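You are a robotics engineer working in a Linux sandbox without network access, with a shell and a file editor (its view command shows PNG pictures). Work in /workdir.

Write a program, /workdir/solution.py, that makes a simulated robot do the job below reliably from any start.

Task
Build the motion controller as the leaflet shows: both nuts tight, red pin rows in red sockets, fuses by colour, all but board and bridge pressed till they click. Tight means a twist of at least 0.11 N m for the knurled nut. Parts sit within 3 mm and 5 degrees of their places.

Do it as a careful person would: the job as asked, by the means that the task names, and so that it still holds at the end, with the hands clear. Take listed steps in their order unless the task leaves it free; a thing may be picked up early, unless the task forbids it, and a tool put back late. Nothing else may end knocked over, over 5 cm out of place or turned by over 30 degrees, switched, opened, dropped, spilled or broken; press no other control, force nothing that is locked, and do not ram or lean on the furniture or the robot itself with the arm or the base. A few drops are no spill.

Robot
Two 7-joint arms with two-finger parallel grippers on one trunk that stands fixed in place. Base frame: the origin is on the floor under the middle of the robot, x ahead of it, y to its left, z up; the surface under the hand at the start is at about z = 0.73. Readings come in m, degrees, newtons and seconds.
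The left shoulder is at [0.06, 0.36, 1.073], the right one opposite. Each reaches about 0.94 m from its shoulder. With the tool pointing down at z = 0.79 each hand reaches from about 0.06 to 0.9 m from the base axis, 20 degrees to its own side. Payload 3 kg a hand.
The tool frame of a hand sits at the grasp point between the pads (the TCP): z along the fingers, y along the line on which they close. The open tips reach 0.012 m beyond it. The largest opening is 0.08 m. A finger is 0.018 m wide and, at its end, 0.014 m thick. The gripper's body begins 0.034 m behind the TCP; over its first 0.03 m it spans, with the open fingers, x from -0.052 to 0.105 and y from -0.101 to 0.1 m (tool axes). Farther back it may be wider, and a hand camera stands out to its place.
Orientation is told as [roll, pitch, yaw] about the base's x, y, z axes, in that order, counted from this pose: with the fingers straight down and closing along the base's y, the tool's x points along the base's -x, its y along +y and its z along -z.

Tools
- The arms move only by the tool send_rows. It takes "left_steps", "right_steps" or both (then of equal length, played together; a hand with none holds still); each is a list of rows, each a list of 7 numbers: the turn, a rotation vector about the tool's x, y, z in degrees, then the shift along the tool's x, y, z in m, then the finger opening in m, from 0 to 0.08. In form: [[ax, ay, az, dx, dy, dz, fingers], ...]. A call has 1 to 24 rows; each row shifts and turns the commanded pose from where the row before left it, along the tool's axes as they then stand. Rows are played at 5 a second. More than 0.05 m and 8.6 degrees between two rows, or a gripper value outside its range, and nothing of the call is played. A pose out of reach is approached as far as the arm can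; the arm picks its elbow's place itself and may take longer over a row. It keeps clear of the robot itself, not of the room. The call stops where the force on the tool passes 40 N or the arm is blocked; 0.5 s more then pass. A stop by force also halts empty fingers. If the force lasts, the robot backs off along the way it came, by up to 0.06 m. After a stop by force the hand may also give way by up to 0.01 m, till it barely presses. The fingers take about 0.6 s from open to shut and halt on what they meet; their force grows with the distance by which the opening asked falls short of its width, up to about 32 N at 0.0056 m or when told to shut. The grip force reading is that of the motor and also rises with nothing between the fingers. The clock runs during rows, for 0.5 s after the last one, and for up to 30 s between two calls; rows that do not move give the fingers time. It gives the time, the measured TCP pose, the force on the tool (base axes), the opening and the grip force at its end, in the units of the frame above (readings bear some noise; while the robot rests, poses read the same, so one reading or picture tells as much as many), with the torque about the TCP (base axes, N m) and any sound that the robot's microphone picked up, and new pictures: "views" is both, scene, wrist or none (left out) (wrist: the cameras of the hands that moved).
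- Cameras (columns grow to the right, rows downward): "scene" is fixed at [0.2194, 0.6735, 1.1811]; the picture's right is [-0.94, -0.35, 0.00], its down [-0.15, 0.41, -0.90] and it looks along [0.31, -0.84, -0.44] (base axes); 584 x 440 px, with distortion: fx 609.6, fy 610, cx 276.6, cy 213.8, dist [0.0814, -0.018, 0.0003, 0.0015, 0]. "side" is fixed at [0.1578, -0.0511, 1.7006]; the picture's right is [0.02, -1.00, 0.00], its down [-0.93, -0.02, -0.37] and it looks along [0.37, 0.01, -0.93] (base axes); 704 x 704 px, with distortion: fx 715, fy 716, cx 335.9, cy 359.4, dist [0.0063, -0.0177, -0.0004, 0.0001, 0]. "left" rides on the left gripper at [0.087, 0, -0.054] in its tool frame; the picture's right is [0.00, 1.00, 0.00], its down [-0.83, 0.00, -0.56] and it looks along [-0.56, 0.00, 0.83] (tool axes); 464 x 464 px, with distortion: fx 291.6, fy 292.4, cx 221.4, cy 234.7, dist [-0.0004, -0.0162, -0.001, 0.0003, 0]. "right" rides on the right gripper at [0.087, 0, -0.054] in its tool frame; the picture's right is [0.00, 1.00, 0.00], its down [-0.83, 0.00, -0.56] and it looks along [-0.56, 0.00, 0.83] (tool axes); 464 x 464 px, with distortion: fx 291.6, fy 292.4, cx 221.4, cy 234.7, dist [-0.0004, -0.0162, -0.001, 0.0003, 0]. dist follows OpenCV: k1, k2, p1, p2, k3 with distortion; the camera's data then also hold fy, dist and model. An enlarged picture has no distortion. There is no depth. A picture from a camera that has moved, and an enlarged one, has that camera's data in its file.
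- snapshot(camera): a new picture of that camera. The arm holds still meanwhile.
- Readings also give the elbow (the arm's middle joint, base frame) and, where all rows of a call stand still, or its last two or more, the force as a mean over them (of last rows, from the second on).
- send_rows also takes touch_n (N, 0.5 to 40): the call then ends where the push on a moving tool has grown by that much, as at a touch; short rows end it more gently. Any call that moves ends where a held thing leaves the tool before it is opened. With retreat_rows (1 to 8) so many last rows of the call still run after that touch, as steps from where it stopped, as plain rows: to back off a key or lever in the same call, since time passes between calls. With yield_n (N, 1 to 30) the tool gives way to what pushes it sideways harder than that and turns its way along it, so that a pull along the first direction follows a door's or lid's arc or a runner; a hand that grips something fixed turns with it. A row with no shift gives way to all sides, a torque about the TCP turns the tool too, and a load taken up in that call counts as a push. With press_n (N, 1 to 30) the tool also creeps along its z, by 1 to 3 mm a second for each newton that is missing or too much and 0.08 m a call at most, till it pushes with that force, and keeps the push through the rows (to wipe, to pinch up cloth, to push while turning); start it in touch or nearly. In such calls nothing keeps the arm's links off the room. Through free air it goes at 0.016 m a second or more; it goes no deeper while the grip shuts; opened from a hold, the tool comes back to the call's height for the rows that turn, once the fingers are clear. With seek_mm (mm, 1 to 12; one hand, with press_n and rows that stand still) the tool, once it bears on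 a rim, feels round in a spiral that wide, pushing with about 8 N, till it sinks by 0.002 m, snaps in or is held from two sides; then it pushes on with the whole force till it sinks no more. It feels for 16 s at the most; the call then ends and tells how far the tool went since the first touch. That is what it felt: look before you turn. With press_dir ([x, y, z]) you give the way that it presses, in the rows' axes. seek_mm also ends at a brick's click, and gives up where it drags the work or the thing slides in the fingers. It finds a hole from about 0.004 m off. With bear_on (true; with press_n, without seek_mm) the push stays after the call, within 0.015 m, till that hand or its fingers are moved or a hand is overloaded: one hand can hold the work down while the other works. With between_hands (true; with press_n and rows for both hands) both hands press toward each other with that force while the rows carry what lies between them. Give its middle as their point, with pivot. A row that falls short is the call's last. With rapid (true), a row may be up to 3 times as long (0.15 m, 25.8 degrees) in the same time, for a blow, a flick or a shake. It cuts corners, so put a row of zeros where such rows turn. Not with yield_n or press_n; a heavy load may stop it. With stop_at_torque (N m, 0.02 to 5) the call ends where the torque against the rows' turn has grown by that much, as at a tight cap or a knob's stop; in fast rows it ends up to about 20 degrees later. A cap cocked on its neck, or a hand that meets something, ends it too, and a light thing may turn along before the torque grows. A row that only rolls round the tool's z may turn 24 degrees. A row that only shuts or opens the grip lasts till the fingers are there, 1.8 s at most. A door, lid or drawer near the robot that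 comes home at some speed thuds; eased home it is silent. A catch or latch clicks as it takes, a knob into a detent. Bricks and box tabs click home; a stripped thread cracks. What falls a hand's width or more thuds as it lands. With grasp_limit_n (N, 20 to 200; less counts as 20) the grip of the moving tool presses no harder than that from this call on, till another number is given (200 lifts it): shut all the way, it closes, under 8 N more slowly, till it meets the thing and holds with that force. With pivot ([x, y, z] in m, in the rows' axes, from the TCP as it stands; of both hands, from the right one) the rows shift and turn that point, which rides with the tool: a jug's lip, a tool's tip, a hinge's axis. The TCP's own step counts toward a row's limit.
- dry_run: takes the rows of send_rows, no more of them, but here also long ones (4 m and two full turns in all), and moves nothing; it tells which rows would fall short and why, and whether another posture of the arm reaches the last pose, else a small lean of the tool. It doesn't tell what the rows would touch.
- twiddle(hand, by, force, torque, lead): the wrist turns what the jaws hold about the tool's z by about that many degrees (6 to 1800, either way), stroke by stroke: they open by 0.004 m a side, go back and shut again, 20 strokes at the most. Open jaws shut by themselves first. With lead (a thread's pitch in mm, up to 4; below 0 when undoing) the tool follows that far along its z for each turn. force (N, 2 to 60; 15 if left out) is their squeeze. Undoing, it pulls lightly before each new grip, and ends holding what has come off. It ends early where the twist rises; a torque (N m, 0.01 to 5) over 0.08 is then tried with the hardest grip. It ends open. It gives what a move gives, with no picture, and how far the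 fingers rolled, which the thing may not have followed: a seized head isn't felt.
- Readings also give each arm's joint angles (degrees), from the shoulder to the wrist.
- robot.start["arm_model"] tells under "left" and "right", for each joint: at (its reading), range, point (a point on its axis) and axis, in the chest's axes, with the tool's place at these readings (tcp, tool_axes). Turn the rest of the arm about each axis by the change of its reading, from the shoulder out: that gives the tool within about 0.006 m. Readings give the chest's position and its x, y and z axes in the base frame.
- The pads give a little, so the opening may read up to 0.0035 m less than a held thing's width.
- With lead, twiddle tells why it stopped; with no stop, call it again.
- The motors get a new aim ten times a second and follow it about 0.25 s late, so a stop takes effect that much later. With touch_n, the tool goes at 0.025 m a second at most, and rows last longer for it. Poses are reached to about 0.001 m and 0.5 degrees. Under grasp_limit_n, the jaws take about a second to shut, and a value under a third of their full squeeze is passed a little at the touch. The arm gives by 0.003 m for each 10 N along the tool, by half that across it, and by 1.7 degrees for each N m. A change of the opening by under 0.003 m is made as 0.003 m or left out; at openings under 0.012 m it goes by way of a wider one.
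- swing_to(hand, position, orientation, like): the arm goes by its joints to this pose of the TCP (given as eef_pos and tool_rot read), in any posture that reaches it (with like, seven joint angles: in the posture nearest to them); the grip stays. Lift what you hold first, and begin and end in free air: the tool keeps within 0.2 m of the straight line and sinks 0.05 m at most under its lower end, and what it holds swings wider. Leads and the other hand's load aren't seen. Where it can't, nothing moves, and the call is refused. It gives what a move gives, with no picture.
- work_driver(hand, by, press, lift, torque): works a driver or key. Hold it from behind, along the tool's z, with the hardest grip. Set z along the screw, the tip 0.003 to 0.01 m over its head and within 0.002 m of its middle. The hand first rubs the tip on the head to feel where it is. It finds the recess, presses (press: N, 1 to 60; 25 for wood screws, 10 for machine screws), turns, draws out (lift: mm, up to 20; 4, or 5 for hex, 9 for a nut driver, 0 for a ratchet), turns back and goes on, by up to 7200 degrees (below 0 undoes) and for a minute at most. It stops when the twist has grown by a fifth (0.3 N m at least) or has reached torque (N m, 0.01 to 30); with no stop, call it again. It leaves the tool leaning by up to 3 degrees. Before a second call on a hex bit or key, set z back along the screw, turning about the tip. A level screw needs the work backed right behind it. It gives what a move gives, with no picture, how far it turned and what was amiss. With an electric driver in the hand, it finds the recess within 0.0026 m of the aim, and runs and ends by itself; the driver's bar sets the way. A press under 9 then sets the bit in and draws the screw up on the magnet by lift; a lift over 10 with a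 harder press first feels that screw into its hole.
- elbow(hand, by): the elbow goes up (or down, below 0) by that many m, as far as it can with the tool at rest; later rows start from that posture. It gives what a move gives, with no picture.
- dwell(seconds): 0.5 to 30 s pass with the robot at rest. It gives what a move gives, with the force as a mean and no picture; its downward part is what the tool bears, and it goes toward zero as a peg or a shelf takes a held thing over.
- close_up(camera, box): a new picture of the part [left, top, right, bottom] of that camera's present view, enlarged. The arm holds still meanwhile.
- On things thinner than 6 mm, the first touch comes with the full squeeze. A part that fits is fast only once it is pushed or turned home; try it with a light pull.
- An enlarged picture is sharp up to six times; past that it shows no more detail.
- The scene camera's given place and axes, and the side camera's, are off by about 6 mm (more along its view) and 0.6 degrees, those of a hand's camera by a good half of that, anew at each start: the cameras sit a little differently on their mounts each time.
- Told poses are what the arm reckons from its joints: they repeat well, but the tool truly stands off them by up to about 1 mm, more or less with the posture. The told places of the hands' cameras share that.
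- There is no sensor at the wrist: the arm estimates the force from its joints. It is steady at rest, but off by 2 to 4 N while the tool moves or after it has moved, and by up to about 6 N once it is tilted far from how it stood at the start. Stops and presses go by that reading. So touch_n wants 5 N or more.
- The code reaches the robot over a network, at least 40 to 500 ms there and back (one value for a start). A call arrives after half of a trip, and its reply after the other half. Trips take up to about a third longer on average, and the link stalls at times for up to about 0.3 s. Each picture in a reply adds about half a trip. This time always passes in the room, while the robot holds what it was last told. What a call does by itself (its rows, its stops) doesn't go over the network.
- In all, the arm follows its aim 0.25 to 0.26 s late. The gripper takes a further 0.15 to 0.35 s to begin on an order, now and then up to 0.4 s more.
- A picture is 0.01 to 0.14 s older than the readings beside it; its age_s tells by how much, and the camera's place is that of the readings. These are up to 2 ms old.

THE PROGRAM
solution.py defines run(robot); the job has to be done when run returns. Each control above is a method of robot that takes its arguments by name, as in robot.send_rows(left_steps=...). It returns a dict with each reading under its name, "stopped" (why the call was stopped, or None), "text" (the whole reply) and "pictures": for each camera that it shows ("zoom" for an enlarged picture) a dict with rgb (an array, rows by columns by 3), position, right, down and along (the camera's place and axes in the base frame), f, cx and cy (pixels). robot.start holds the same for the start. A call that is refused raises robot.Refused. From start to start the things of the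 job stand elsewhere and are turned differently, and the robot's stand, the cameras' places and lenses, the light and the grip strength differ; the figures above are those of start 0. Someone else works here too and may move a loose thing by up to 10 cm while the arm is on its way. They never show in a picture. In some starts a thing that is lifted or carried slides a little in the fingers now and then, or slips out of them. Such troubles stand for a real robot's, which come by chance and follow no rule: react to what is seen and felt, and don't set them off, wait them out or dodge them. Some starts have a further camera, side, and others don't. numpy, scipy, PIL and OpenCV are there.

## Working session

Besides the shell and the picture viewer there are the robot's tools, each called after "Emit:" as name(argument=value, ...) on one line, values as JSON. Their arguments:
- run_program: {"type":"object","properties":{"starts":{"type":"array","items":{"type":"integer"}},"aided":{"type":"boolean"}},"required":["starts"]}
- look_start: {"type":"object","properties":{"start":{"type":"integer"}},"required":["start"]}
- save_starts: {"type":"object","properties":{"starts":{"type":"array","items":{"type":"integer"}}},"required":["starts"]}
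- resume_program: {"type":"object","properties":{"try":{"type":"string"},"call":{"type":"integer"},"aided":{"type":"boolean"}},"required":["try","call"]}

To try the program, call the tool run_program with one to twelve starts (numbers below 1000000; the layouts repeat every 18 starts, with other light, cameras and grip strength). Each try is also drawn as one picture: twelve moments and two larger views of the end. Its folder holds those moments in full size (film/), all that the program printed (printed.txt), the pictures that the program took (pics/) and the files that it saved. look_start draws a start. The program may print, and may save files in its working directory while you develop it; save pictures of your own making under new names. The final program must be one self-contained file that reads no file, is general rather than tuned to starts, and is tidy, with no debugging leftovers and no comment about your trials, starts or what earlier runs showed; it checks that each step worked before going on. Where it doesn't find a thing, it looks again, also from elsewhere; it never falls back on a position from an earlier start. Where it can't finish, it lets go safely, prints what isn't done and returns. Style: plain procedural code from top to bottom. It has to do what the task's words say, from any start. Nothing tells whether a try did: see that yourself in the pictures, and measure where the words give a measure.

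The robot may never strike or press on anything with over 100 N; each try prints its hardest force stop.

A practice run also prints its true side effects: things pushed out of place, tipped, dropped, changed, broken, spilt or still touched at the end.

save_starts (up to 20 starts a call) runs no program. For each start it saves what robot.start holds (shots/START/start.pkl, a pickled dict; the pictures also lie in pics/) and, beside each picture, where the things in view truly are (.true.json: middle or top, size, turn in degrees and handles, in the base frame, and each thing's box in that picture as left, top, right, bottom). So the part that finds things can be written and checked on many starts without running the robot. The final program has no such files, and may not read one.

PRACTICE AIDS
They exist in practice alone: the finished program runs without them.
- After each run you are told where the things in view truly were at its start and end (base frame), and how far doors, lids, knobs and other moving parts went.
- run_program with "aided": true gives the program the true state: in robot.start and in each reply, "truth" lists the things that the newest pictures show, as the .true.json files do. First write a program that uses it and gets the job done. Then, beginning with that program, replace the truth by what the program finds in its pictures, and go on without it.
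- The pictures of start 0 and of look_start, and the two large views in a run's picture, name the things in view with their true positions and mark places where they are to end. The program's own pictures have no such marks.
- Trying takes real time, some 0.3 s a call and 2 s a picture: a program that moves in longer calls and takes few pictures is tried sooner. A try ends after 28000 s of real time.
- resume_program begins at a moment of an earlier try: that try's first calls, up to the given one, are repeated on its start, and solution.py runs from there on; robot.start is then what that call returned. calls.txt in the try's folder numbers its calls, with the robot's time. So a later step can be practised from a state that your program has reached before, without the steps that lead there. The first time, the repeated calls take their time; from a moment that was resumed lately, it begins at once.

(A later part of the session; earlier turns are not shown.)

Emit:
run_program(starts=[0,2,3,1])

```text
start 0: the program ran to its end; ended at 466 s after 436 calls; force stops 0; side effects: none; picture: runs/021_start0/film.png
truly, at the start (base frame, m): power supply middle [0.503, -0.131, 0.755], turned -90.0 degrees; control board middle [0.603, 0.095, 0.742], turned -70.0 degrees; fan bridge middle [0.383, -0.11, 0.736], turned 91.0 degrees; stepper driver middle [0.442, 0.121, 0.737], turned -56.0 degrees; stepper driver middle [0.569, 0.26, 0.737], turned -10.0 degrees; stepper driver middle [0.469, 0.238, 0.737], turned -176.0 degrees; stepper driver middle [0.38, 0.204, 0.737], turned -178.0 degrees; stepper driver middle [0.423, 0.058, 0.737], turned 23.0 degrees; stepper driver middle [0.385, 0.156, 0.737], turned 66.0 degrees; radio module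 middle [0.392, -0.346, 0.738], turned 6.0 degrees; ten amp fuse middle [0.579, -0.39, 0.733], turned -101.0 degrees; fifteen amp fuse middle [0.621, -0.211, 0.733], turned 50.0 degrees; twenty amp fuse middle [0.665, -0.327, 0.745], turned -89.0 degrees; terminal block middle [0.488, -0.268, 0.736], turned 58.0 degrees; terminal block middle [0.671, -0.121, 0.736], turned 108.0 degrees; terminal block middle [0.61, -0.091, 0.736], turned -112.0 degrees
truly, at the end (base frame, m): power supply middle [0.503, -0.131, 0.755], turned -90.0 degrees; control board middle [0.598, -0.01, 0.761], turned -73.0 degrees; fan bridge middle [0.383, -0.11, 0.736], turned 91.0 degrees; stepper driver middle [0.442, 0.121, 0.737], turned -56.0 degrees; stepper driver middle [0.569, 0.26, 0.737], turned -10.0 degrees; stepper driver middle [0.469, 0.238, 0.737], turned -176.0 degrees; stepper driver middle [0.38, 0.204, 0.737], turned -178.0 degrees; stepper driver middle [0.423, 0.058, 0.737], turned 23.0 degrees; stepper driver middle [0.385, 0.156, 0.737], turned 66.0 degrees; radio module middle [0.392, -0.346, 0.738], turned 6.0 degrees; ten amp fuse middle [0.579, -0.39, 0.733], turned -101.0 degrees; fifteen amp fuse middle [0.621, -0.211, 0.733], turned 50.0 degrees; twenty amp fuse middle [0.665, -0.327, 0.745], turned -89.0 degrees; terminal block middle [0.488, -0.268, 0.736], turned 58.0 degrees; terminal block middle [0.671, -0.121, 0.736], turned 108.0 degrees; terminal block middle [0.61, -0.092, 0.736], turned -112.0 degrees
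ht [ -2.7 -18.3  -2.4  -0.6  -1.3  30.2] 0.27
#248 t=268 cpu=69 measure_anew board at [0.5612, -0.0389, 0.73] up 1.00
  #252 measure_anew right [ 2.4  1.5  9.8 -5.9  0.7 -0.2] 0.30
  #252 measure_anew right [  5.1   1.6  14.7 -14.3  -0.3   5.4] 0.39
#278 t=295 cpu=72 measure_anew board at [0.5612, -0.0389, 0.73] up 1.00
  #282 measure_anew right [ 0.4 -9.7 11.2 -5.5  1.1  0.7] 0.35
  #282 measure_anew right [ 0.4 -9.6 10.9 -5.1  1.2  0.8] 0.34
#282 TROUBLE in find_again: the board can't be found
Trying again: the board can't be found.
#282 t=301 cpu=74 find_again board at [0.5612, -0.0389, 0.73] up 1.00
#290 t=307 cpu=75 measure_anew board at [0.5612, -0.0389, 0.73] up 1.00
  #294 measure_anew right [ -2.  -14.5  14.9 -13.5  -0.4  -2.2] 0.41
  #294 measure_anew right [-2.  -9.2  4.3  8.5  1.4 -2.1] 0.34
#294 t=313 cpu=77 measure_anew board at [0.5612, -0.0389, 0.73] up 1.00
  #298 measure_anew right [  2.1 -16.2   0.2  -5.1   1.6   1.3] 0.17
  #298 measure_anew right [ -3.  -19.1  -1.2  -0.7  -1.1  31.1] 0.25
#324 t=343 cpu=81 measure_anew board at [0.5612, -0.0389, 0.73] up 1.00
  #328 measure_anew right [ 1.8 -0.1  8.8 -4.6  0.9 -0.7] 0.31
  #328 measure_anew right [  4.9   1.1  13.9 -12.3   0.4   5.5] 0.38
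#354 t=373 cpu=84 measure_anew board at [0.5612, -0.0389, 0.73] up 1.00
  #358 measure_anew right [ 0.1 -9.9  9.5 -1.7  1.3  0.8] 0.35
  #358 measure_anew right [ 0.1 -9.3  5.1  7.3  1.5  0.8] 0.33
#358 TROUBLE in find_again: the board can't be found
Trying again: the board can't be found.
#358 t=379 cpu=86 find_again board at [0.5612, -0.0389, 0.73] up 1.00
#366 t=386 cpu=87 measure_anew board at [0.5612, -0.0389, 0.73] up 1.00
  #370 measure_anew right [ -1.6 -14.2  13.9 -11.9  -0.2  -1.7] 0.40
  #370 measure_anew right [ -4.7 -12.2  10.2  -5.9   0.8  -7.6] 0.32
#370 t=391 cpu=88 measure_anew board at [0.5612, -0.0389, 0.73] up 1.00
  #374 measure_anew right [  2.2 -14.9  -0.7  -3.2   1.8   0.2] 0.16
  #374 measure_anew right [ -1.8 -18.2  -1.1  -2.    0.7  30. ] 0.27
#400 t=421 cpu=93 measure_anew board at [0.5612, -0.0389, 0.73] up 1.00
  #404 measure_anew right [ 2.  -0.3  9.3 -4.9  0.5 -0.4] 0.31
  #404 measure_anew right [ 4.9  1.8 11.9 -9.   0.4  5.8] 0.33
#430 t=451 cpu=96 measure_anew board at [0.5612, -0.0389, 0.73] up 1.00
  #434 measure_anew right [ 0.2 -9.2  7.2  1.8  2.   0.4] 0.32
  #434 measure_anew right [ -2.6 -11.9  10.1  -5.4   1.1  -5.3] 0.32
#434 TROUBLE in find_again: the board can't be found
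Stopped: the board can't be found.

start 2: the program ran to its end; ended at 1340 s after 480 calls; force stops 0; side effects: none; picture: runs/021_start2/film.png
truly, at the start (base frame, m): power supply middle [0.521, -0.086, 0.755], turned -179.0 degrees; control board middle [0.588, 0.11, 0.742], turned 80.0 degrees; fan bridge middle [0.366, -0.169, 0.736], turned -92.0 degrees; stepper driver middle [0.382, 0.178, 0.737], turned -35.0 degrees; stepper driver middle [0.377, 0.083, 0.737], turned -102.0 degrees; stepper driver middle [0.459, 0.125, 0.737], turned 115.0 degrees; stepper driver middle [0.427, 0.052, 0.737], turned 175.0 degrees; stepper driver middle [0.342, -0.031, 0.737], turned -41.0 degrees; stepper driver middle [0.37, 0.238, 0.737], turned -39.0 degrees; radio module middle [0.511, -0.483, 0.738], turned -34.0 degrees; ten amp fuse middle [0.552, -0.457, 0.733], turned 136.0 degrees; fifteen amp fuse middle [0.549, -0.3, 0.733], turned -86.0 degrees; twenty amp fuse middle [0.655, -0.322, 0.733], turned -11.0 degrees; terminal block middle [0.649, -0.237, 0.736], turned 92.0 degrees; terminal block middle [0.448, -0.471, 0.736], turned -34.0 degrees; terminal block middle [0.466, -0.368, 0.736], turned -9.0 degrees
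truly, at the end (base frame, m): power supply middle [0.521, -0.089, 0.755], turned -179.0 degrees; control board middle [0.522, -0.092, 0.782], turned -179.0 degrees; fan bridge middle [0.366, -0.169, 0.736], turned -92.0 degrees; stepper driver middle [0.486, -0.124, 0.787], turned -179.0 degrees; stepper driver middle [0.492, 0.04, 0.742], turned 90.0 degrees; stepper driver middle [0.51, -0.124, 0.787], turned -179.0 degrees; stepper driver middle [0.558, -0.123, 0.787], turned -179.0 degrees; stepper driver middle [0.534, -0.123, 0.787], turned -179.0 degrees; stepper driver middle [0.582, -0.122, 0.787], turned -179.0 degrees; radio module middle [0.511, -0.483, 0.738], turned -34.0 degrees; ten amp fuse middle [0.552, -0.457, 0.733], turned 136.0 degrees; fifteen amp fuse middle [0.549, -0.3, 0.733], turned -86.0 degrees; twenty amp fuse middle [0.655, -0.322, 0.733], turned -11.0 degrees; terminal block middle [0.649, -0.237, 0.736], turned 92.0 degrees; terminal block middle [0.448, -0.471, 0.736], turned -34.0 degrees; terminal block middle [0.466, -0.368, 0.736], turned -9.0 degrees
 its seat.
#424 t=1242 cpu=90 put_down [0.451, 0.06, 0.736]
  #426 measure_held right [ 1.2 -0.   1.  -0.5 -1.9  0. ] 0.79
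  #428 send_rows STOPPED: stopped in row 8 (right hand): the force on the tool changed by as much as was asked
#430 t=1256 cpu=90 find_again driver at [0.4511, 0.06, 0.736] up 1.00
#439 t=1264 cpu=91 measure_anew driver at [0.4511, 0.06, 0.736] up 1.00
  #443 measure_anew left [1.2 0.  0.5 0.1 0.2 0. ] 0.73
  #443 measure_anew left [1.2 0.  0.5 0.1 0.2 0. ] 0.73
  #443 measure_anew left [  1.4   5.6   3.9 104.5   0.7   0.6] 0.18
  #443 measure_anew left [   5.6   -8.7    5.1 -101.4  -13.3   12.5] 0.14
  #443 measure_anew left [  11.    -1.3    1.     3.5 -102.6   -4.8] 0.10
  #443 measure_anew left [  2.9  -9.3   3.  -77.4  80.4  63.7] 0.11
  #443 measure_anew left [  0.4   0.2  10.6 176.3   3.4   6. ] 0.18
#443 t=1272 cpu=93 pick driver at [0.4489, 0.0608, 0.7365] up 1.00 left cost 0.1 w 14.8
  #446 measure_loose left [-0.1 -0.  -0.2  0.1  0.1 -0.2] 0.91
  #448 measure_loose left [-0.2 -0.1 -0.5  0.  -0.2 -0.2] 0.74
  #452 measure_held left [ 0.4 -0.1  0.1 -0.  -0.5 -0.1] 0.91
#452 t=1289 cpu=94 enter 8 driver left
  #454 measure_held left [ 0.1 -0.   0.1 -0.1  0.9  0.1] 0.80
  #455 measure_controller left [ 1.5  1.1 -0.3 -0.   0.  -0.1] 0.42
  #457 measure_held left [-0.  0.  0. -0.  0. -0.] 0.00
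#457 TROUBLE in enter: the driver is not seen in the hand
Trying again: the driver is not seen in the hand.
#457 t=1296 cpu=96 put_down [0.491, 0.04, 0.736]
  #460 measure_held left [ 0.   0.   0.   0.1 -0.4 -0. ] 0.80
  #462 send_rows STOPPED: stopped in row 8 (left hand): the force on the tool changed by as much as was asked
#464 t=1315 cpu=96 find_again driver at [0.4911, 0.04, 0.736] up 1.00
#474 t=1325 cpu=97 measure_anew driver at [0.4911, 0.04, 0.736] up 1.00
  #478 measure_anew right [-0.3  1.4  2.3 -0.5  0.3 -0.1] 0.61
  #478 measure_anew right [ 0.5  0.5 -0.1 -0.3 -0.  -0.1] 0.59
  #478 measure_anew right [  0.    8.5   4.3 103.   13.7  12.5] 0.12
  #478 measure_anew right [   2.    -6.5    6.7 -102.2   -0.6   -1.1] 0.16
  #478 measure_anew right [  1.4  -7.3   2.4 -78.8 -79.4 -62.7] 0.12
  #478 measure_anew right [  1.4  -7.3   2.4 -79.4  78.6  62.1] 0.12
  #478 measure_anew right [ -0.2   1.4   9.6 177.3  -0.5   0.8] 0.23
Trying again: no hand reaches the seat of the driver.
Trying again: no hand reaches the seat of the driver.
Trying again: no hand reaches the seat of the driver.
Stopped: no hand reaches the seat of the driver.

start 3: the program ran to its end; ended at 907 s after 474 calls; force stops 0; side effects: none; picture: runs/021_start3/film.png
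truly, at the start (base frame, m): power supply middle [0.561, -0.141, 0.755], turned -17.0 degrees; control board middle [0.615, 0.079, 0.742], turned -103.0 degrees; fan bridge middle [0.377, -0.118, 0.736], turned -87.0 degrees; stepper driver middle [0.449, 0.059, 0.737], turned 119.0 degrees; stepper driver middle [0.447, 0.276, 0.737], turned -82.0 degrees; stepper driver middle [0.384, 0.217, 0.737], turned -97.0 degrees; stepper driver middle [0.487, 0.14, 0.737], turned -149.0 degrees; stepper driver middle [0.501, 0.247, 0.737], turned -74.0 degrees; stepper driver middle [0.45, 0.186, 0.737], turned -44.0 degrees; radio module middle [0.354, -0.342, 0.738], turned 84.0 degrees; ten amp fuse middle [0.681, -0.449, 0.733], turned 62.0 degrees; fifteen amp fuse middle [0.573, -0.317, 0.733], turned -100.0 degrees; twenty amp fuse middle [0.709, -0.363, 0.733], turned -25.0 degrees; terminal block middle [0.78, -0.423, 0.736], turned -70.0 degrees; terminal block middle [0.519, -0.339, 0.736], turned -51.0 degrees; terminal block middle [0.392, -0.259, 0.736], turned -138.0 degrees
truly, at the end (base frame, m): power supply middle [0.594, -0.002, 0.755], turned -54.0 degrees; control board middle [0.597, -0.001, 0.782], turned -54.0 degrees; fan bridge middle [0.377, -0.118, 0.736], turned -87.0 degrees; stepper driver middle [0.449, 0.059, 0.737], turned 119.0 degrees; stepper driver middle [0.447, 0.276, 0.737], turned -82.0 degrees; stepper driver middle [0.384, 0.217, 0.737], turned -97.0 degrees; stepper driver middle [0.487, 0.14, 0.737], turned -149.0 degrees; stepper driver middle [0.501, 0.247, 0.737], turned -74.0 degrees; stepper driver middle [0.45, 0.186, 0.737], turned -44.0 degrees; radio module middle [0.354, -0.342, 0.738], turned 84.0 degrees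; ten amp fuse middle [0.681, -0.449, 0.733], turned 62.0 degrees; fifteen amp fuse middle [0.573, -0.317, 0.733], turned -100.0 degrees; twenty amp fuse middle [0.709, -0.363, 0.733], turned -25.0 degrees; terminal block middle [0.78, -0.423, 0.736], turned -70.0 degrees; terminal block middle [0.519, -0.339, 0.736], turned -51.0 degrees; terminal block middle [0.392, -0.259, 0.736], turned -138.0 degrees
re_anew nut at [0.5469, 0.06, 0.73] up 1.00
  #399 measure_anew right [-12.3   4.4   9.5  -1.8   1.2  -1.6] 0.12
  #399 measure_anew right [-13.6  12.7  14.3  57.6 -22.8  56.2] 0.06
  #399 measure_anew right [ -13.    10.6   23.1   22.2 -144.    85.6] 0.07
  #399 measure_anew right [ -9.1   0.5  12.1 -37.6 -20.6  39.5] 0.06
  #399 measure_anew right [-12.4   1.6  23.9 -70.6 123.6  71.5] 0.07
#399 t=824 cpu=76 measure_anew nut at [0.5469, 0.06, 0.73] up 1.00
  #404 measure_anew left [ 1.1  9.5 16.3 -1.4  3.1  0.1] 0.03
  #404 measure_anew left [ 0.3 18.5 18.5 59.2  2.7 12. ] 0.05
  #404 measure_anew left [  7.1  14.3  23.1  12.9 -83.1  42.3] 0.06
  #404 measure_anew left [  1.2   5.7  17.9 -33.2  11.8  34.3] 0.06
  #404 measure_anew left [   2.7    7.1   25.9   19.3 -155.4  -84. ] 0.04
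#404 t=833 cpu=77 measure_anew nut at [0.5469, 0.06, 0.73] up 1.00
  #408 measure_anew left [13.2  8.  -0.5 -3.2  1.8 -0.6] 0.04
  #408 measure_anew left [ 13.2  10.   -0.3  -0.8   2.3 -29.4] 0.05
  #408 measure_anew left [ -4.4  -9.7   5.5 -51.9  38.9 -81.2] 0.04
  #408 measure_anew left [ 13.2   1.5  10.1 -87.1  19.4  22.4] 0.05
  #408 measure_anew left [   3.    -8.7   14.3  -45.7 -173.2    0.8] 0.03
#434 t=859 cpu=80 measure_anew nut at [0.5469, 0.06, 0.73] up 1.00
  #438 measure_anew right [ 3.2 -2.5 10.   1.5  0.  -0.3] 0.11
  #438 measure_anew right [  4.9   6.6  21.4  86.1 -43.7  -0.4] 0.17
  #438 measure_anew right [  6.9   1.3  12.8  39.3  21.4 -41.6] 0.22
  #438 measure_anew right [ 2.7  0.1 10.  10.1 16.7 -0.5] 0.14
  #438 measure_anew right [  1.2  -5.7  22.7   0.2 107.5  94.8] 0.13
#464 t=887 cpu=84 measure_anew nut at [0.5469, 0.06, 0.73] up 1.00
  #468 measure_anew right [-7.4  5.5 15.3  1.3  1.6  0.1] 0.16
  #468 measure_anew right [ -2.1  11.4  21.9  27.5 -91.8  62.6] 0.12
  #468 measure_anew right [-10.9   8.2  17.7  37.   52.6 -49.3] 0.21
  #468 measure_anew right [ -2.6   1.4  17.3 -24.8 -56.    2.8] 0.15
  #468 measure_anew right [-10.2  -0.9  21.2 -69.2  63.6  28.4] 0.11
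#468 t=896 cpu=85 measure_anew nut at [0.5469, 0.06, 0.73] up 1.00
  #473 measure_anew left [  0.8  -1.  -16.6  -4.8  -2.9  -0.9] 0.06
  #473 measure_anew left [  4.3   7.3 -10.4  86.3  55.5 -92.2] 0.10
  #473 measure_anew left [  9.   -3.3  -7.8   3.4 -90.7  -3.7] 0.13
  #473 measure_anew left [ -2.7   1.3  -4.3  65.8 130.5   3.5] 0.10
  #473 measure_anew left [ -2.   -4.9 -10.3 -85.1 -56.4 -87. ] 0.13
#473 TROUBLE in find_again: the nut can't be found
Stopped: the nut can't be found.

start 1: the program ran to its end; ended at 942 s after 504 calls; force stops 0; side effects: none; picture: runs/021_start1/film.png
truly, at the start (base frame, m): power supply middle [0.506, -0.197, 0.755], turned -87.0 degrees; control board middle [0.545, 0.055, 0.742], turned -90.0 degrees; fan bridge middle [0.367, -0.059, 0.736], turned 95.0 degrees; stepper driver middle [0.463, 0.199, 0.737], turned -124.0 degrees; stepper driver middle [0.332, 0.173, 0.737], turned 102.0 degrees; stepper driver middle [0.41, 0.079, 0.737], turned 179.0 degrees; stepper driver middle [0.454, 0.003, 0.737], turned 157.0 degrees; stepper driver middle [0.637, -0.018, 0.737], turned -2.0 degrees; stepper driver middle [0.643, -0.239, 0.737], turned 170.0 degrees; radio module middle [0.326, -0.438, 0.738], turned 65.0 degrees; ten amp fuse middle [0.641, -0.438, 0.733], turned 113.0 degrees; fifteen amp fuse middle [0.604, -0.174, 0.733], turned -179.0 degrees; twenty amp fuse middle [0.588, -0.427, 0.737], turned 6.0 degrees; terminal block middle [0.605, -0.097, 0.736], turned -17.0 degrees; terminal block middle [0.49, -0.396, 0.736], turned -133.0 degrees; terminal block middle [0.369, -0.293, 0.736], turned 124.0 degrees
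truly, at the end (base frame, m): power supply middle [0.521, -0.099, 0.755], turned -102.0 degrees; control board middle [0.524, -0.1, 0.782], turned -102.0 degrees; fan bridge middle [0.367, -0.059, 0.736], turned 95.0 degrees; stepper driver middle [0.463, 0.199, 0.737], turned -124.0 degrees; stepper driver middle [0.332, 0.173, 0.737], turned 102.0 degrees; stepper driver middle [0.41, 0.079, 0.737], turned 179.0 degrees; stepper driver middle [0.454, 0.003, 0.737], turned 157.0 degrees; stepper driver middle [0.637, -0.018, 0.737], turned -2.0 degrees; stepper driver middle [0.643, -0.239, 0.737], turned 170.0 degrees; radio module middle [0.326, -0.438, 0.738], turned 65.0 degrees; ten amp fuse middle [0.455, 0.059, 0.733], turned -136.0 degrees; fifteen amp fuse middle [0.437, -0.042, 0.733], turned -179.0 degrees; twenty amp fuse middle [0.588, -0.427, 0.737], turned 6.0 degrees; terminal block middle [0.605, -0.097, 0.736], turned -17.0 degrees; terminal block middle [0.402, 0.132, 0.736], turned -15.0 degrees; terminal block middle [0.369, -0.293, 0.736], turned 124.0 degrees
.7   78.3] 0.04
  #371 measure_anew right [  5.   -5.5  -3.5  12.4 146.2 -23.1] 0.13
  #371 measure_anew right [  10.2  -13.2   -5.4 -114.7  -46.   -19.2] 0.03
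#371 t=811 cpu=90 measure_anew nut at [0.5365, -0.02, 0.73] up 1.00
  #375 measure_anew right [ 1.2 -2.4 -2.6 -1.6 -0.2  0.1] 0.13
  #375 measure_anew right [  -2.2    7.8    1.9   -5.1   78.5 -146.8] 0.14
  #375 measure_anew right [  7.8   3.6   4.5  12.7 -84.6  55.9] 0.14
  #375 measure_anew right [  8.9  -1.8   0.3 -35.6 -50.6  48.6] 0.10
  #375 measure_anew right [  -0.1   -3.9    9.8 -122.1  -13.8   -1.7] 0.14
#375 t=817 cpu=91 measure_anew nut at [0.5365, -0.02, 0.73] up 1.00
  #379 measure_anew right [13.4  0.5 -0.2  2.4  3.8 -0.3] 0.02
  #379 measure_anew right [ 13.5   0.2   0.    4.2   0.4 105.3] 0.03
  #379 measure_anew right [ 21.6  -4.4   5.5 -49.3 -38.1  53.4] 0.02
  #379 measure_anew right [  20.2    4.4    8.   -66.  -101.4  121.8] 0.02
  #379 measure_anew right [  13.1    0.9   14.6 -141.7  108.8    4.2] 0.02
#431 TROUBLE in find_again: the nut can't be found
Trying again: the nut can't be found.
#431 t=866 cpu=96 find_again nut at [0.5365, -0.02, 0.73] up 1.00
#439 t=873 cpu=97 measure_anew nut at [0.5365, -0.02, 0.73] up 1.00
  #443 measure_anew right [  4.6  -9.2 -17.2   3.6  -2.6  -0.1] 0.02
  #443 measure_anew right [   3.4   -2.8  -14.     8.4   76.6 -131.2] 0.04
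  #443 measure_anew right [   8.7   -4.8   -6.7   16.4 -112.9   70.1] 0.03
  #443 measure_anew right [  1.6  -4.7  -5.   19.5 158.2 -31.8] 0.12
  #443 measure_anew right [   5.9  -14.5   -6.8 -115.6  -32.3   -7.7] 0.02
#443 t=880 cpu=98 measure_anew nut at [0.5365, -0.02, 0.73] up 1.00
  #447 measure_anew right [-0.3  0.2  0.4  1.5  2.4 -2.1] 0.14
  #447 measure_anew right [  -2.4    4.9   -1.6   -6.6   84.1 -141.7] 0.14
  #447 measure_anew right [  6.7   3.9   4.2  13.6 -85.2  56.2] 0.15
  #447 measure_anew right [  6.5  -4.4  -2.3 -36.6 -40.7  46.5] 0.11
  #447 measure_anew right [  -0.4   -8.9    5.2 -120.9  -21.3    2.6] 0.11
#447 t=886 cpu=98 measure_anew nut at [0.5365, -0.02, 0.73] up 1.00
  #451 measure_anew right [13.5 -0.7  0.5 -4.2  4.  -0.7] 0.03
  #451 measure_anew right [ 13.6  -0.7   0.6  -0.7   5.7 105.3] 0.03
  #451 measure_anew right [ 21.8  -4.1   5.9 -49.6 -40.9  54.4] 0.02
  #451 measure_anew right [ 20.1   3.4   9.1 -67.1 -96.9 121.2] 0.01
  #451 measure_anew right [  13.3    0.3   15.3 -140.8  108.8    5.5] 0.02
#503 TROUBLE in find_again: the nut can't be found
Stopped: the nut can't be found.
```

```bash
cd /workdir; cut -c1-170 runs/021_start3/printed.txt | grep -v "measure_anew [lr]" | head -90
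```

```text
CHECKPOINT -2 call 33 time 21.5
#33 t=22 cpu=18 find_controller 
  #35 find_controller right [-0.9  0.5  0.7 -0.   0.1 -0. ] 0.98
  #37 find_controller right [ 0.2 -0.1 -0.5 -0.  -0.1 -0. ] 0.95
CHECKPOINT -1 call 37 time 42.8
CHECKPOINT 0 call 37 time 42.8
#37 t=43 cpu=28 pick board at [0.6187, 0.0772, 0.7301] up 1.00 right cost 0.2 w 15.9
  #41 measure_loose right [-0.7 -1.2  0.9 -0.  -0.1  0. ] 0.91
  #43 measure_loose right [-0.  -0.1  0.2 -0.  -0.   0. ] 0.92
  #47 measure_held right [-0.4  0.1 -0.2  0.1  0.   0.1] 0.92
#47 t=66 cpu=29 enter 0 board right
  #49 measure_held right [ 0.  -0.   0.1 -0.   0.1 -0. ] 0.88
  #50 measure_controller right [-1.1  0.4 -0.2 -0.   0.   0.1] 0.77
  #52 measure_held right [ 0.  -0.  -0.   0.  -0.1  0. ] 0.87
  #53 measure_controller right [ 0.8  0.2 -0.1  0.   0.  -0. ] 0.83
  #55 send_rows STOPPED: stopped in row 4 (right hand): the force on the tool changed by as much as was asked
  #55 height 10.0 off [-0.1  0.3] F [ 1.8  2.1 -1.8] gap 15.5
  #59 measure_held right [ 0.   0.   0.  -0.  -0.1 -0.1] 0.89
  #60 measure_controller right [-0.7 -0.1 -0.3  0.   0.   0. ] 0.77
  #62 measure_held right [ 0. -0. -0. -0. -0.  0.] 0.88
  #63 measure_controller right [ 0.8  0.   0.2  0.  -0.  -0. ] 0.83
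  #65 send_rows STOPPED: stopped in row 7 (right hand): the force on the tool changed by as much as was asked
  #65 height 4.8 off [-0.3  0.3] F [-0.3  0.5 -2.1] gap 15.5
  #66 {'the right tool went since the first touch': [-0.0056, 0.0017, -0.001]}
  #66 height 0.6 off [-5.7  1.8] F [ 0.  -6.1  7.1] gap 15.7
  #69 height_seen right [-1.3  0.6  1.4 -0.   0.3 -1.1] 0.36
  #69 height_seen right [-1.8  0.6  1.6  0.1  0.5 -1.1] 0.44
  #69 height_seen right [-1.8  0.6  1.7  0.   0.6 -1.1] 0.44
  #69 height_seen right [-1.8  0.6  1.7 -0.   0.6 -1.1] 0.44
  height seen 1.7
CHECKPOINT 1 call 69 time 104.0
#69 t=104 cpu=33 pick nut at [0.5807, -0.3766, 0.73] up 1.00 right cost 0.0 w 17.8
  #72 measure_loose right [-0.6  1.4  0.  -0.1  0.1 -2.3] 0.75
  #74 measure_loose right [-0.2 -0.2  0.3 -0.2  0.2 -5.3] 0.69
  #78 measure_held right [-0.4 -0.7 -0.1 -0.8  0.2  0.2] 0.64
#78 t=116 cpu=33 enter 1 nut right
  #80 measure_held right [-0.3 -0.3  0.4  0.  -0.1  0.3] 0.70
  #81 measure_controller right [-5.4  0.5  1.6 -0.   0.  -1.3] 0.77
  #83 measure_held right [-0.1 -0.1  0.1  0.  -0.1  0.3] 0.69
  #85 measure_controller right [-0.2 -0.1  0.1  0.   0.  -0. ] 0.63
  #87 send_rows STOPPED: stopped in row 6 (right hand): the force on the tool changed by as much as was asked
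  #87 height 5.0 off [-0.2 -0.1] F [2.3 1.4 0.1] gap 16.9
#88 t=126 cpu=34 tighten 
  #90 {'fingers rolled': 1000.0, 'strokes': 7}
  #91 measure_controller right [-0.8  0.1  0.4 -0.   0.2 -0. ] 0.83
  #93 {'fingers rolled': 850.0, 'strokes': 6}
  #94 measure_controller right [-0.5 -1.1 -0.1  0.  -0.1  0.5] 0.68
  #96 {'fingers rolled': 500.0, 'strokes': 4}
  #97 measure_controller right [ 1.2 -0.1  0.1 -0.  -0.1  0. ] 0.69
  #99 {'fingers rolled': 500.0, 'strokes': 5}
  #100 measure_controller right [-0.3  0.2 -0.2 -0.  -0.  -0. ] 0.77
  #102 {'fingers rolled': 500.0, 'strokes': 8}
  #103 measure_controller right [ 0.1  0.2 -0.1  0.  -0.   0.1] 0.73
  #105 {'fingers rolled': 500.0, 'strokes': 5}
  #106 measure_controller right [-0.1 -0.9  0.2  0.   0.1  0.2] 0.78
  #108 {'fingers rolled': 500.0, 'strokes': 5}
  #109 measure_controller right [-0.1 -0.2 -0.  -0.  -0.1  0.1] 0.69
#109 TROUBLE in tighten: the nut does not get tight
Trying again: the nut does not get tight.
#109 t=493 cpu=36 pick nut at [0.4799, -0.1178, 0.773] up 1.00 right cost 0.4 w 17.8
  #113 measure_loose right [ 0.6  0.1 -0.1  0.   0.2 -7.2] 0.68
  #115 measure_loose right [ 0.1 -0.1 -0.2 -0.   0.1 -3.1] 0.59
  #119 measure_held right [-1.5 -0.7 -0.4 -4.7 10.9 -0.3] 0.52
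#119 t=503 cpu=37 enter 1 nut right
  #121 measure_held right [-0.9 -0.6 -1.8 -6.9 14.1 -0.6] 0.33
#121 TROUBLE in enter: the nut is not seen in the hand
Trying again: the nut is not seen in the hand.
#121 t=505 cpu=38 put_down [0.547, 0.06, 0.73]
  #123 measure_held right [-0.5  0.5 -2.  -1.9  3.8 -0.1] 0.19
  #124 send_rows STOPPED: stopped in row 3 (right hand): the force on the tool changed by as much as was asked
  #125 send_rows STOPPED: stopped in row 3 (right hand): the force on the tool changed by as much as was asked
#127 t=515 cpu=38 find_again nut at [0.5469, 0.06, 0.73] up 1.00
#136 t=524 cpu=39 measure_anew nut at [0.5469, 0.06, 0.73] up 1.00
#142 t=535 cpu=40 measure_anew nut at [0.5469, 0.06, 0.73] up 1.00
#147 t=544 cpu=41 measure_anew nut at [0.5469, 0.06, 0.73] up 1.00
#177 t=570 cpu=44 measure_anew nut at [0.5469, 0.06, 0.73] up 1.00
#207 t=601 cpu=49 measure_anew nut at [0.5469, 0.06, 0.73] up 1.00
#211 t=609 cpu=49 measure_anew nut at [0.5469, 0.06, 0.73] up 1.00
#216 TROUBLE in find_again: the nut can't be found
Trying again: the nut can't be found.
#216 t=617 cpu=50 find_again nut at [0.5469, 0.06, 0.73] up 1.00
#224 t=623 cpu=51 measure_anew nut at [0.5469, 0.06, 0.73] up 1.00
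#229 t=632 cpu=52 measure_anew nut at [0.5469, 0.06, 0.73] up 1.00
#234 t=642 cpu=53 measure_anew nut at [0.5469, 0.06, 0.73] up 1.00
#264 t=668 cpu=57 measure_anew nut at [0.5469, 0.06, 0.73] up 1.00
#294 t=697 cpu=60 measure_anew nut at [0.5469, 0.06, 0.73] up 1.00
#298 TROUBLE in find_again: the nut can't be found
Trying again: the nut can't be found.
#298 t=705 cpu=61 find_again nut at [0.5469, 0.06, 0.73] up 1.00
#307 t=714 cpu=63 measure_anew nut at [0.5469, 0.06, 0.73] up 1.00
```

```bash
cd /workdir && cut -c1-170 runs/021_start0/printed.txt | grep -v "measure_anew [lr]" | head -40; ls runs/021_start0/pics | head -5; ls runs/021_start0/pics | wc -l
```

```text
CHECKPOINT -2 call 34 time 20.9
#34 t=21 cpu=19 find_controller 
  #36 find_controller right [-0.2 -0.   0.3 -0.  -0.  -0. ] 0.95
  #38 find_controller right [ 0.1  0.  -0.1  0.1 -0.   0. ] 0.95
CHECKPOINT -1 call 38 time 42.4
#38 t=42 cpu=24 measure_anew yellow fuse at [0.6636, -0.3254, 0.7323] up 0.03
CHECKPOINT 0 call 42 time 52.1
#42 t=52 cpu=36 pick board at [0.6026, 0.0926, 0.7301] up 1.00 right cost 0.3 w 15.9
  #46 measure_loose right [-2.3  2.   0.4 -0.1 -0.1  0.3] 0.86
  #48 measure_loose right [-0.1  0.1  0.2  0.1 -0.  -0. ] 0.88
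  #52 measure_held right [-0.4  0.1  0.  -0.1 -0.1  0. ] 0.89
#52 t=76 cpu=37 enter 0 board right
  #53 swing_to STOPPED: stopped (right hand): the held thing left the tool
#53 TROUBLE in enter: the right arm was stopped on its way: stopped (right hand): the held thing left the tool; the commanded pose is now the measured one
Trying again: the right arm was stopped on its way: stopped (right hand): the held thing left the tool; the commanded pose is now the measured one.
#54 t=79 cpu=37 find_again board at [0.5612, -0.0389, 0.73] up 1.00
#63 t=87 cpu=38 measure_anew board at [0.5612, -0.0389, 0.73] up 1.00
#67 t=93 cpu=40 measure_anew board at [0.5612, -0.0389, 0.73] up 1.00
#96 t=119 cpu=44 measure_anew board at [0.5612, -0.0389, 0.73] up 1.00
#126 t=145 cpu=48 measure_anew board at [0.5612, -0.0389, 0.73] up 1.00
#130 TROUBLE in find_again: the board can't be found
Trying again: the board can't be found.
#130 t=152 cpu=49 find_again board at [0.5612, -0.0389, 0.73] up 1.00
#138 t=160 cpu=50 measure_anew board at [0.5612, -0.0389, 0.73] up 1.00
#142 t=165 cpu=52 measure_anew board at [0.5612, -0.0389, 0.73] up 1.00
#172 t=194 cpu=56 measure_anew board at [0.5612, -0.0389, 0.73] up 1.00
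#202 t=223 cpu=60 measure_anew board at [0.5612, -0.0389, 0.73] up 1.00
#206 TROUBLE in find_again: the board can't be found
Trying again: the board can't be found.
#206 t=230 cpu=62 find_again board at [0.5612, -0.0389, 0.73] up 1.00
#214 t=236 cpu=63 measure_anew board at [0.5612, -0.0389, 0.73] up 1.00
#218 t=242 cpu=65 measure_anew board at [0.5612, -0.0389, 0.73] up 1.00
#248 t=268 cpu=69 measure_anew board at [0.5612, -0.0389, 0.73] up 1.00
#278 t=295 cpu=72 measure_anew board at [0.5612, -0.0389, 0.73] up 1.00
#282 TROUBLE in find_again: the board can't be found
Trying again: the board can't be found.
#282 t=301 cpu=74 find_again board at [0.5612, -0.0389, 0.73] up 1.00
#290 t=307 cpu=75 measure_anew board at [0.5612, -0.0389, 0.73] up 1.00
#294 t=313 cpu=77 measure_anew board at [0.5612, -0.0389, 0.73] up 1.00
#324 t=343 cpu=81 measure_anew board at [0.5612, -0.0389, 0.73] up 1.00
000_left.json
000_left.png
000_right.json
000_right.png
000_scene.json
570
```

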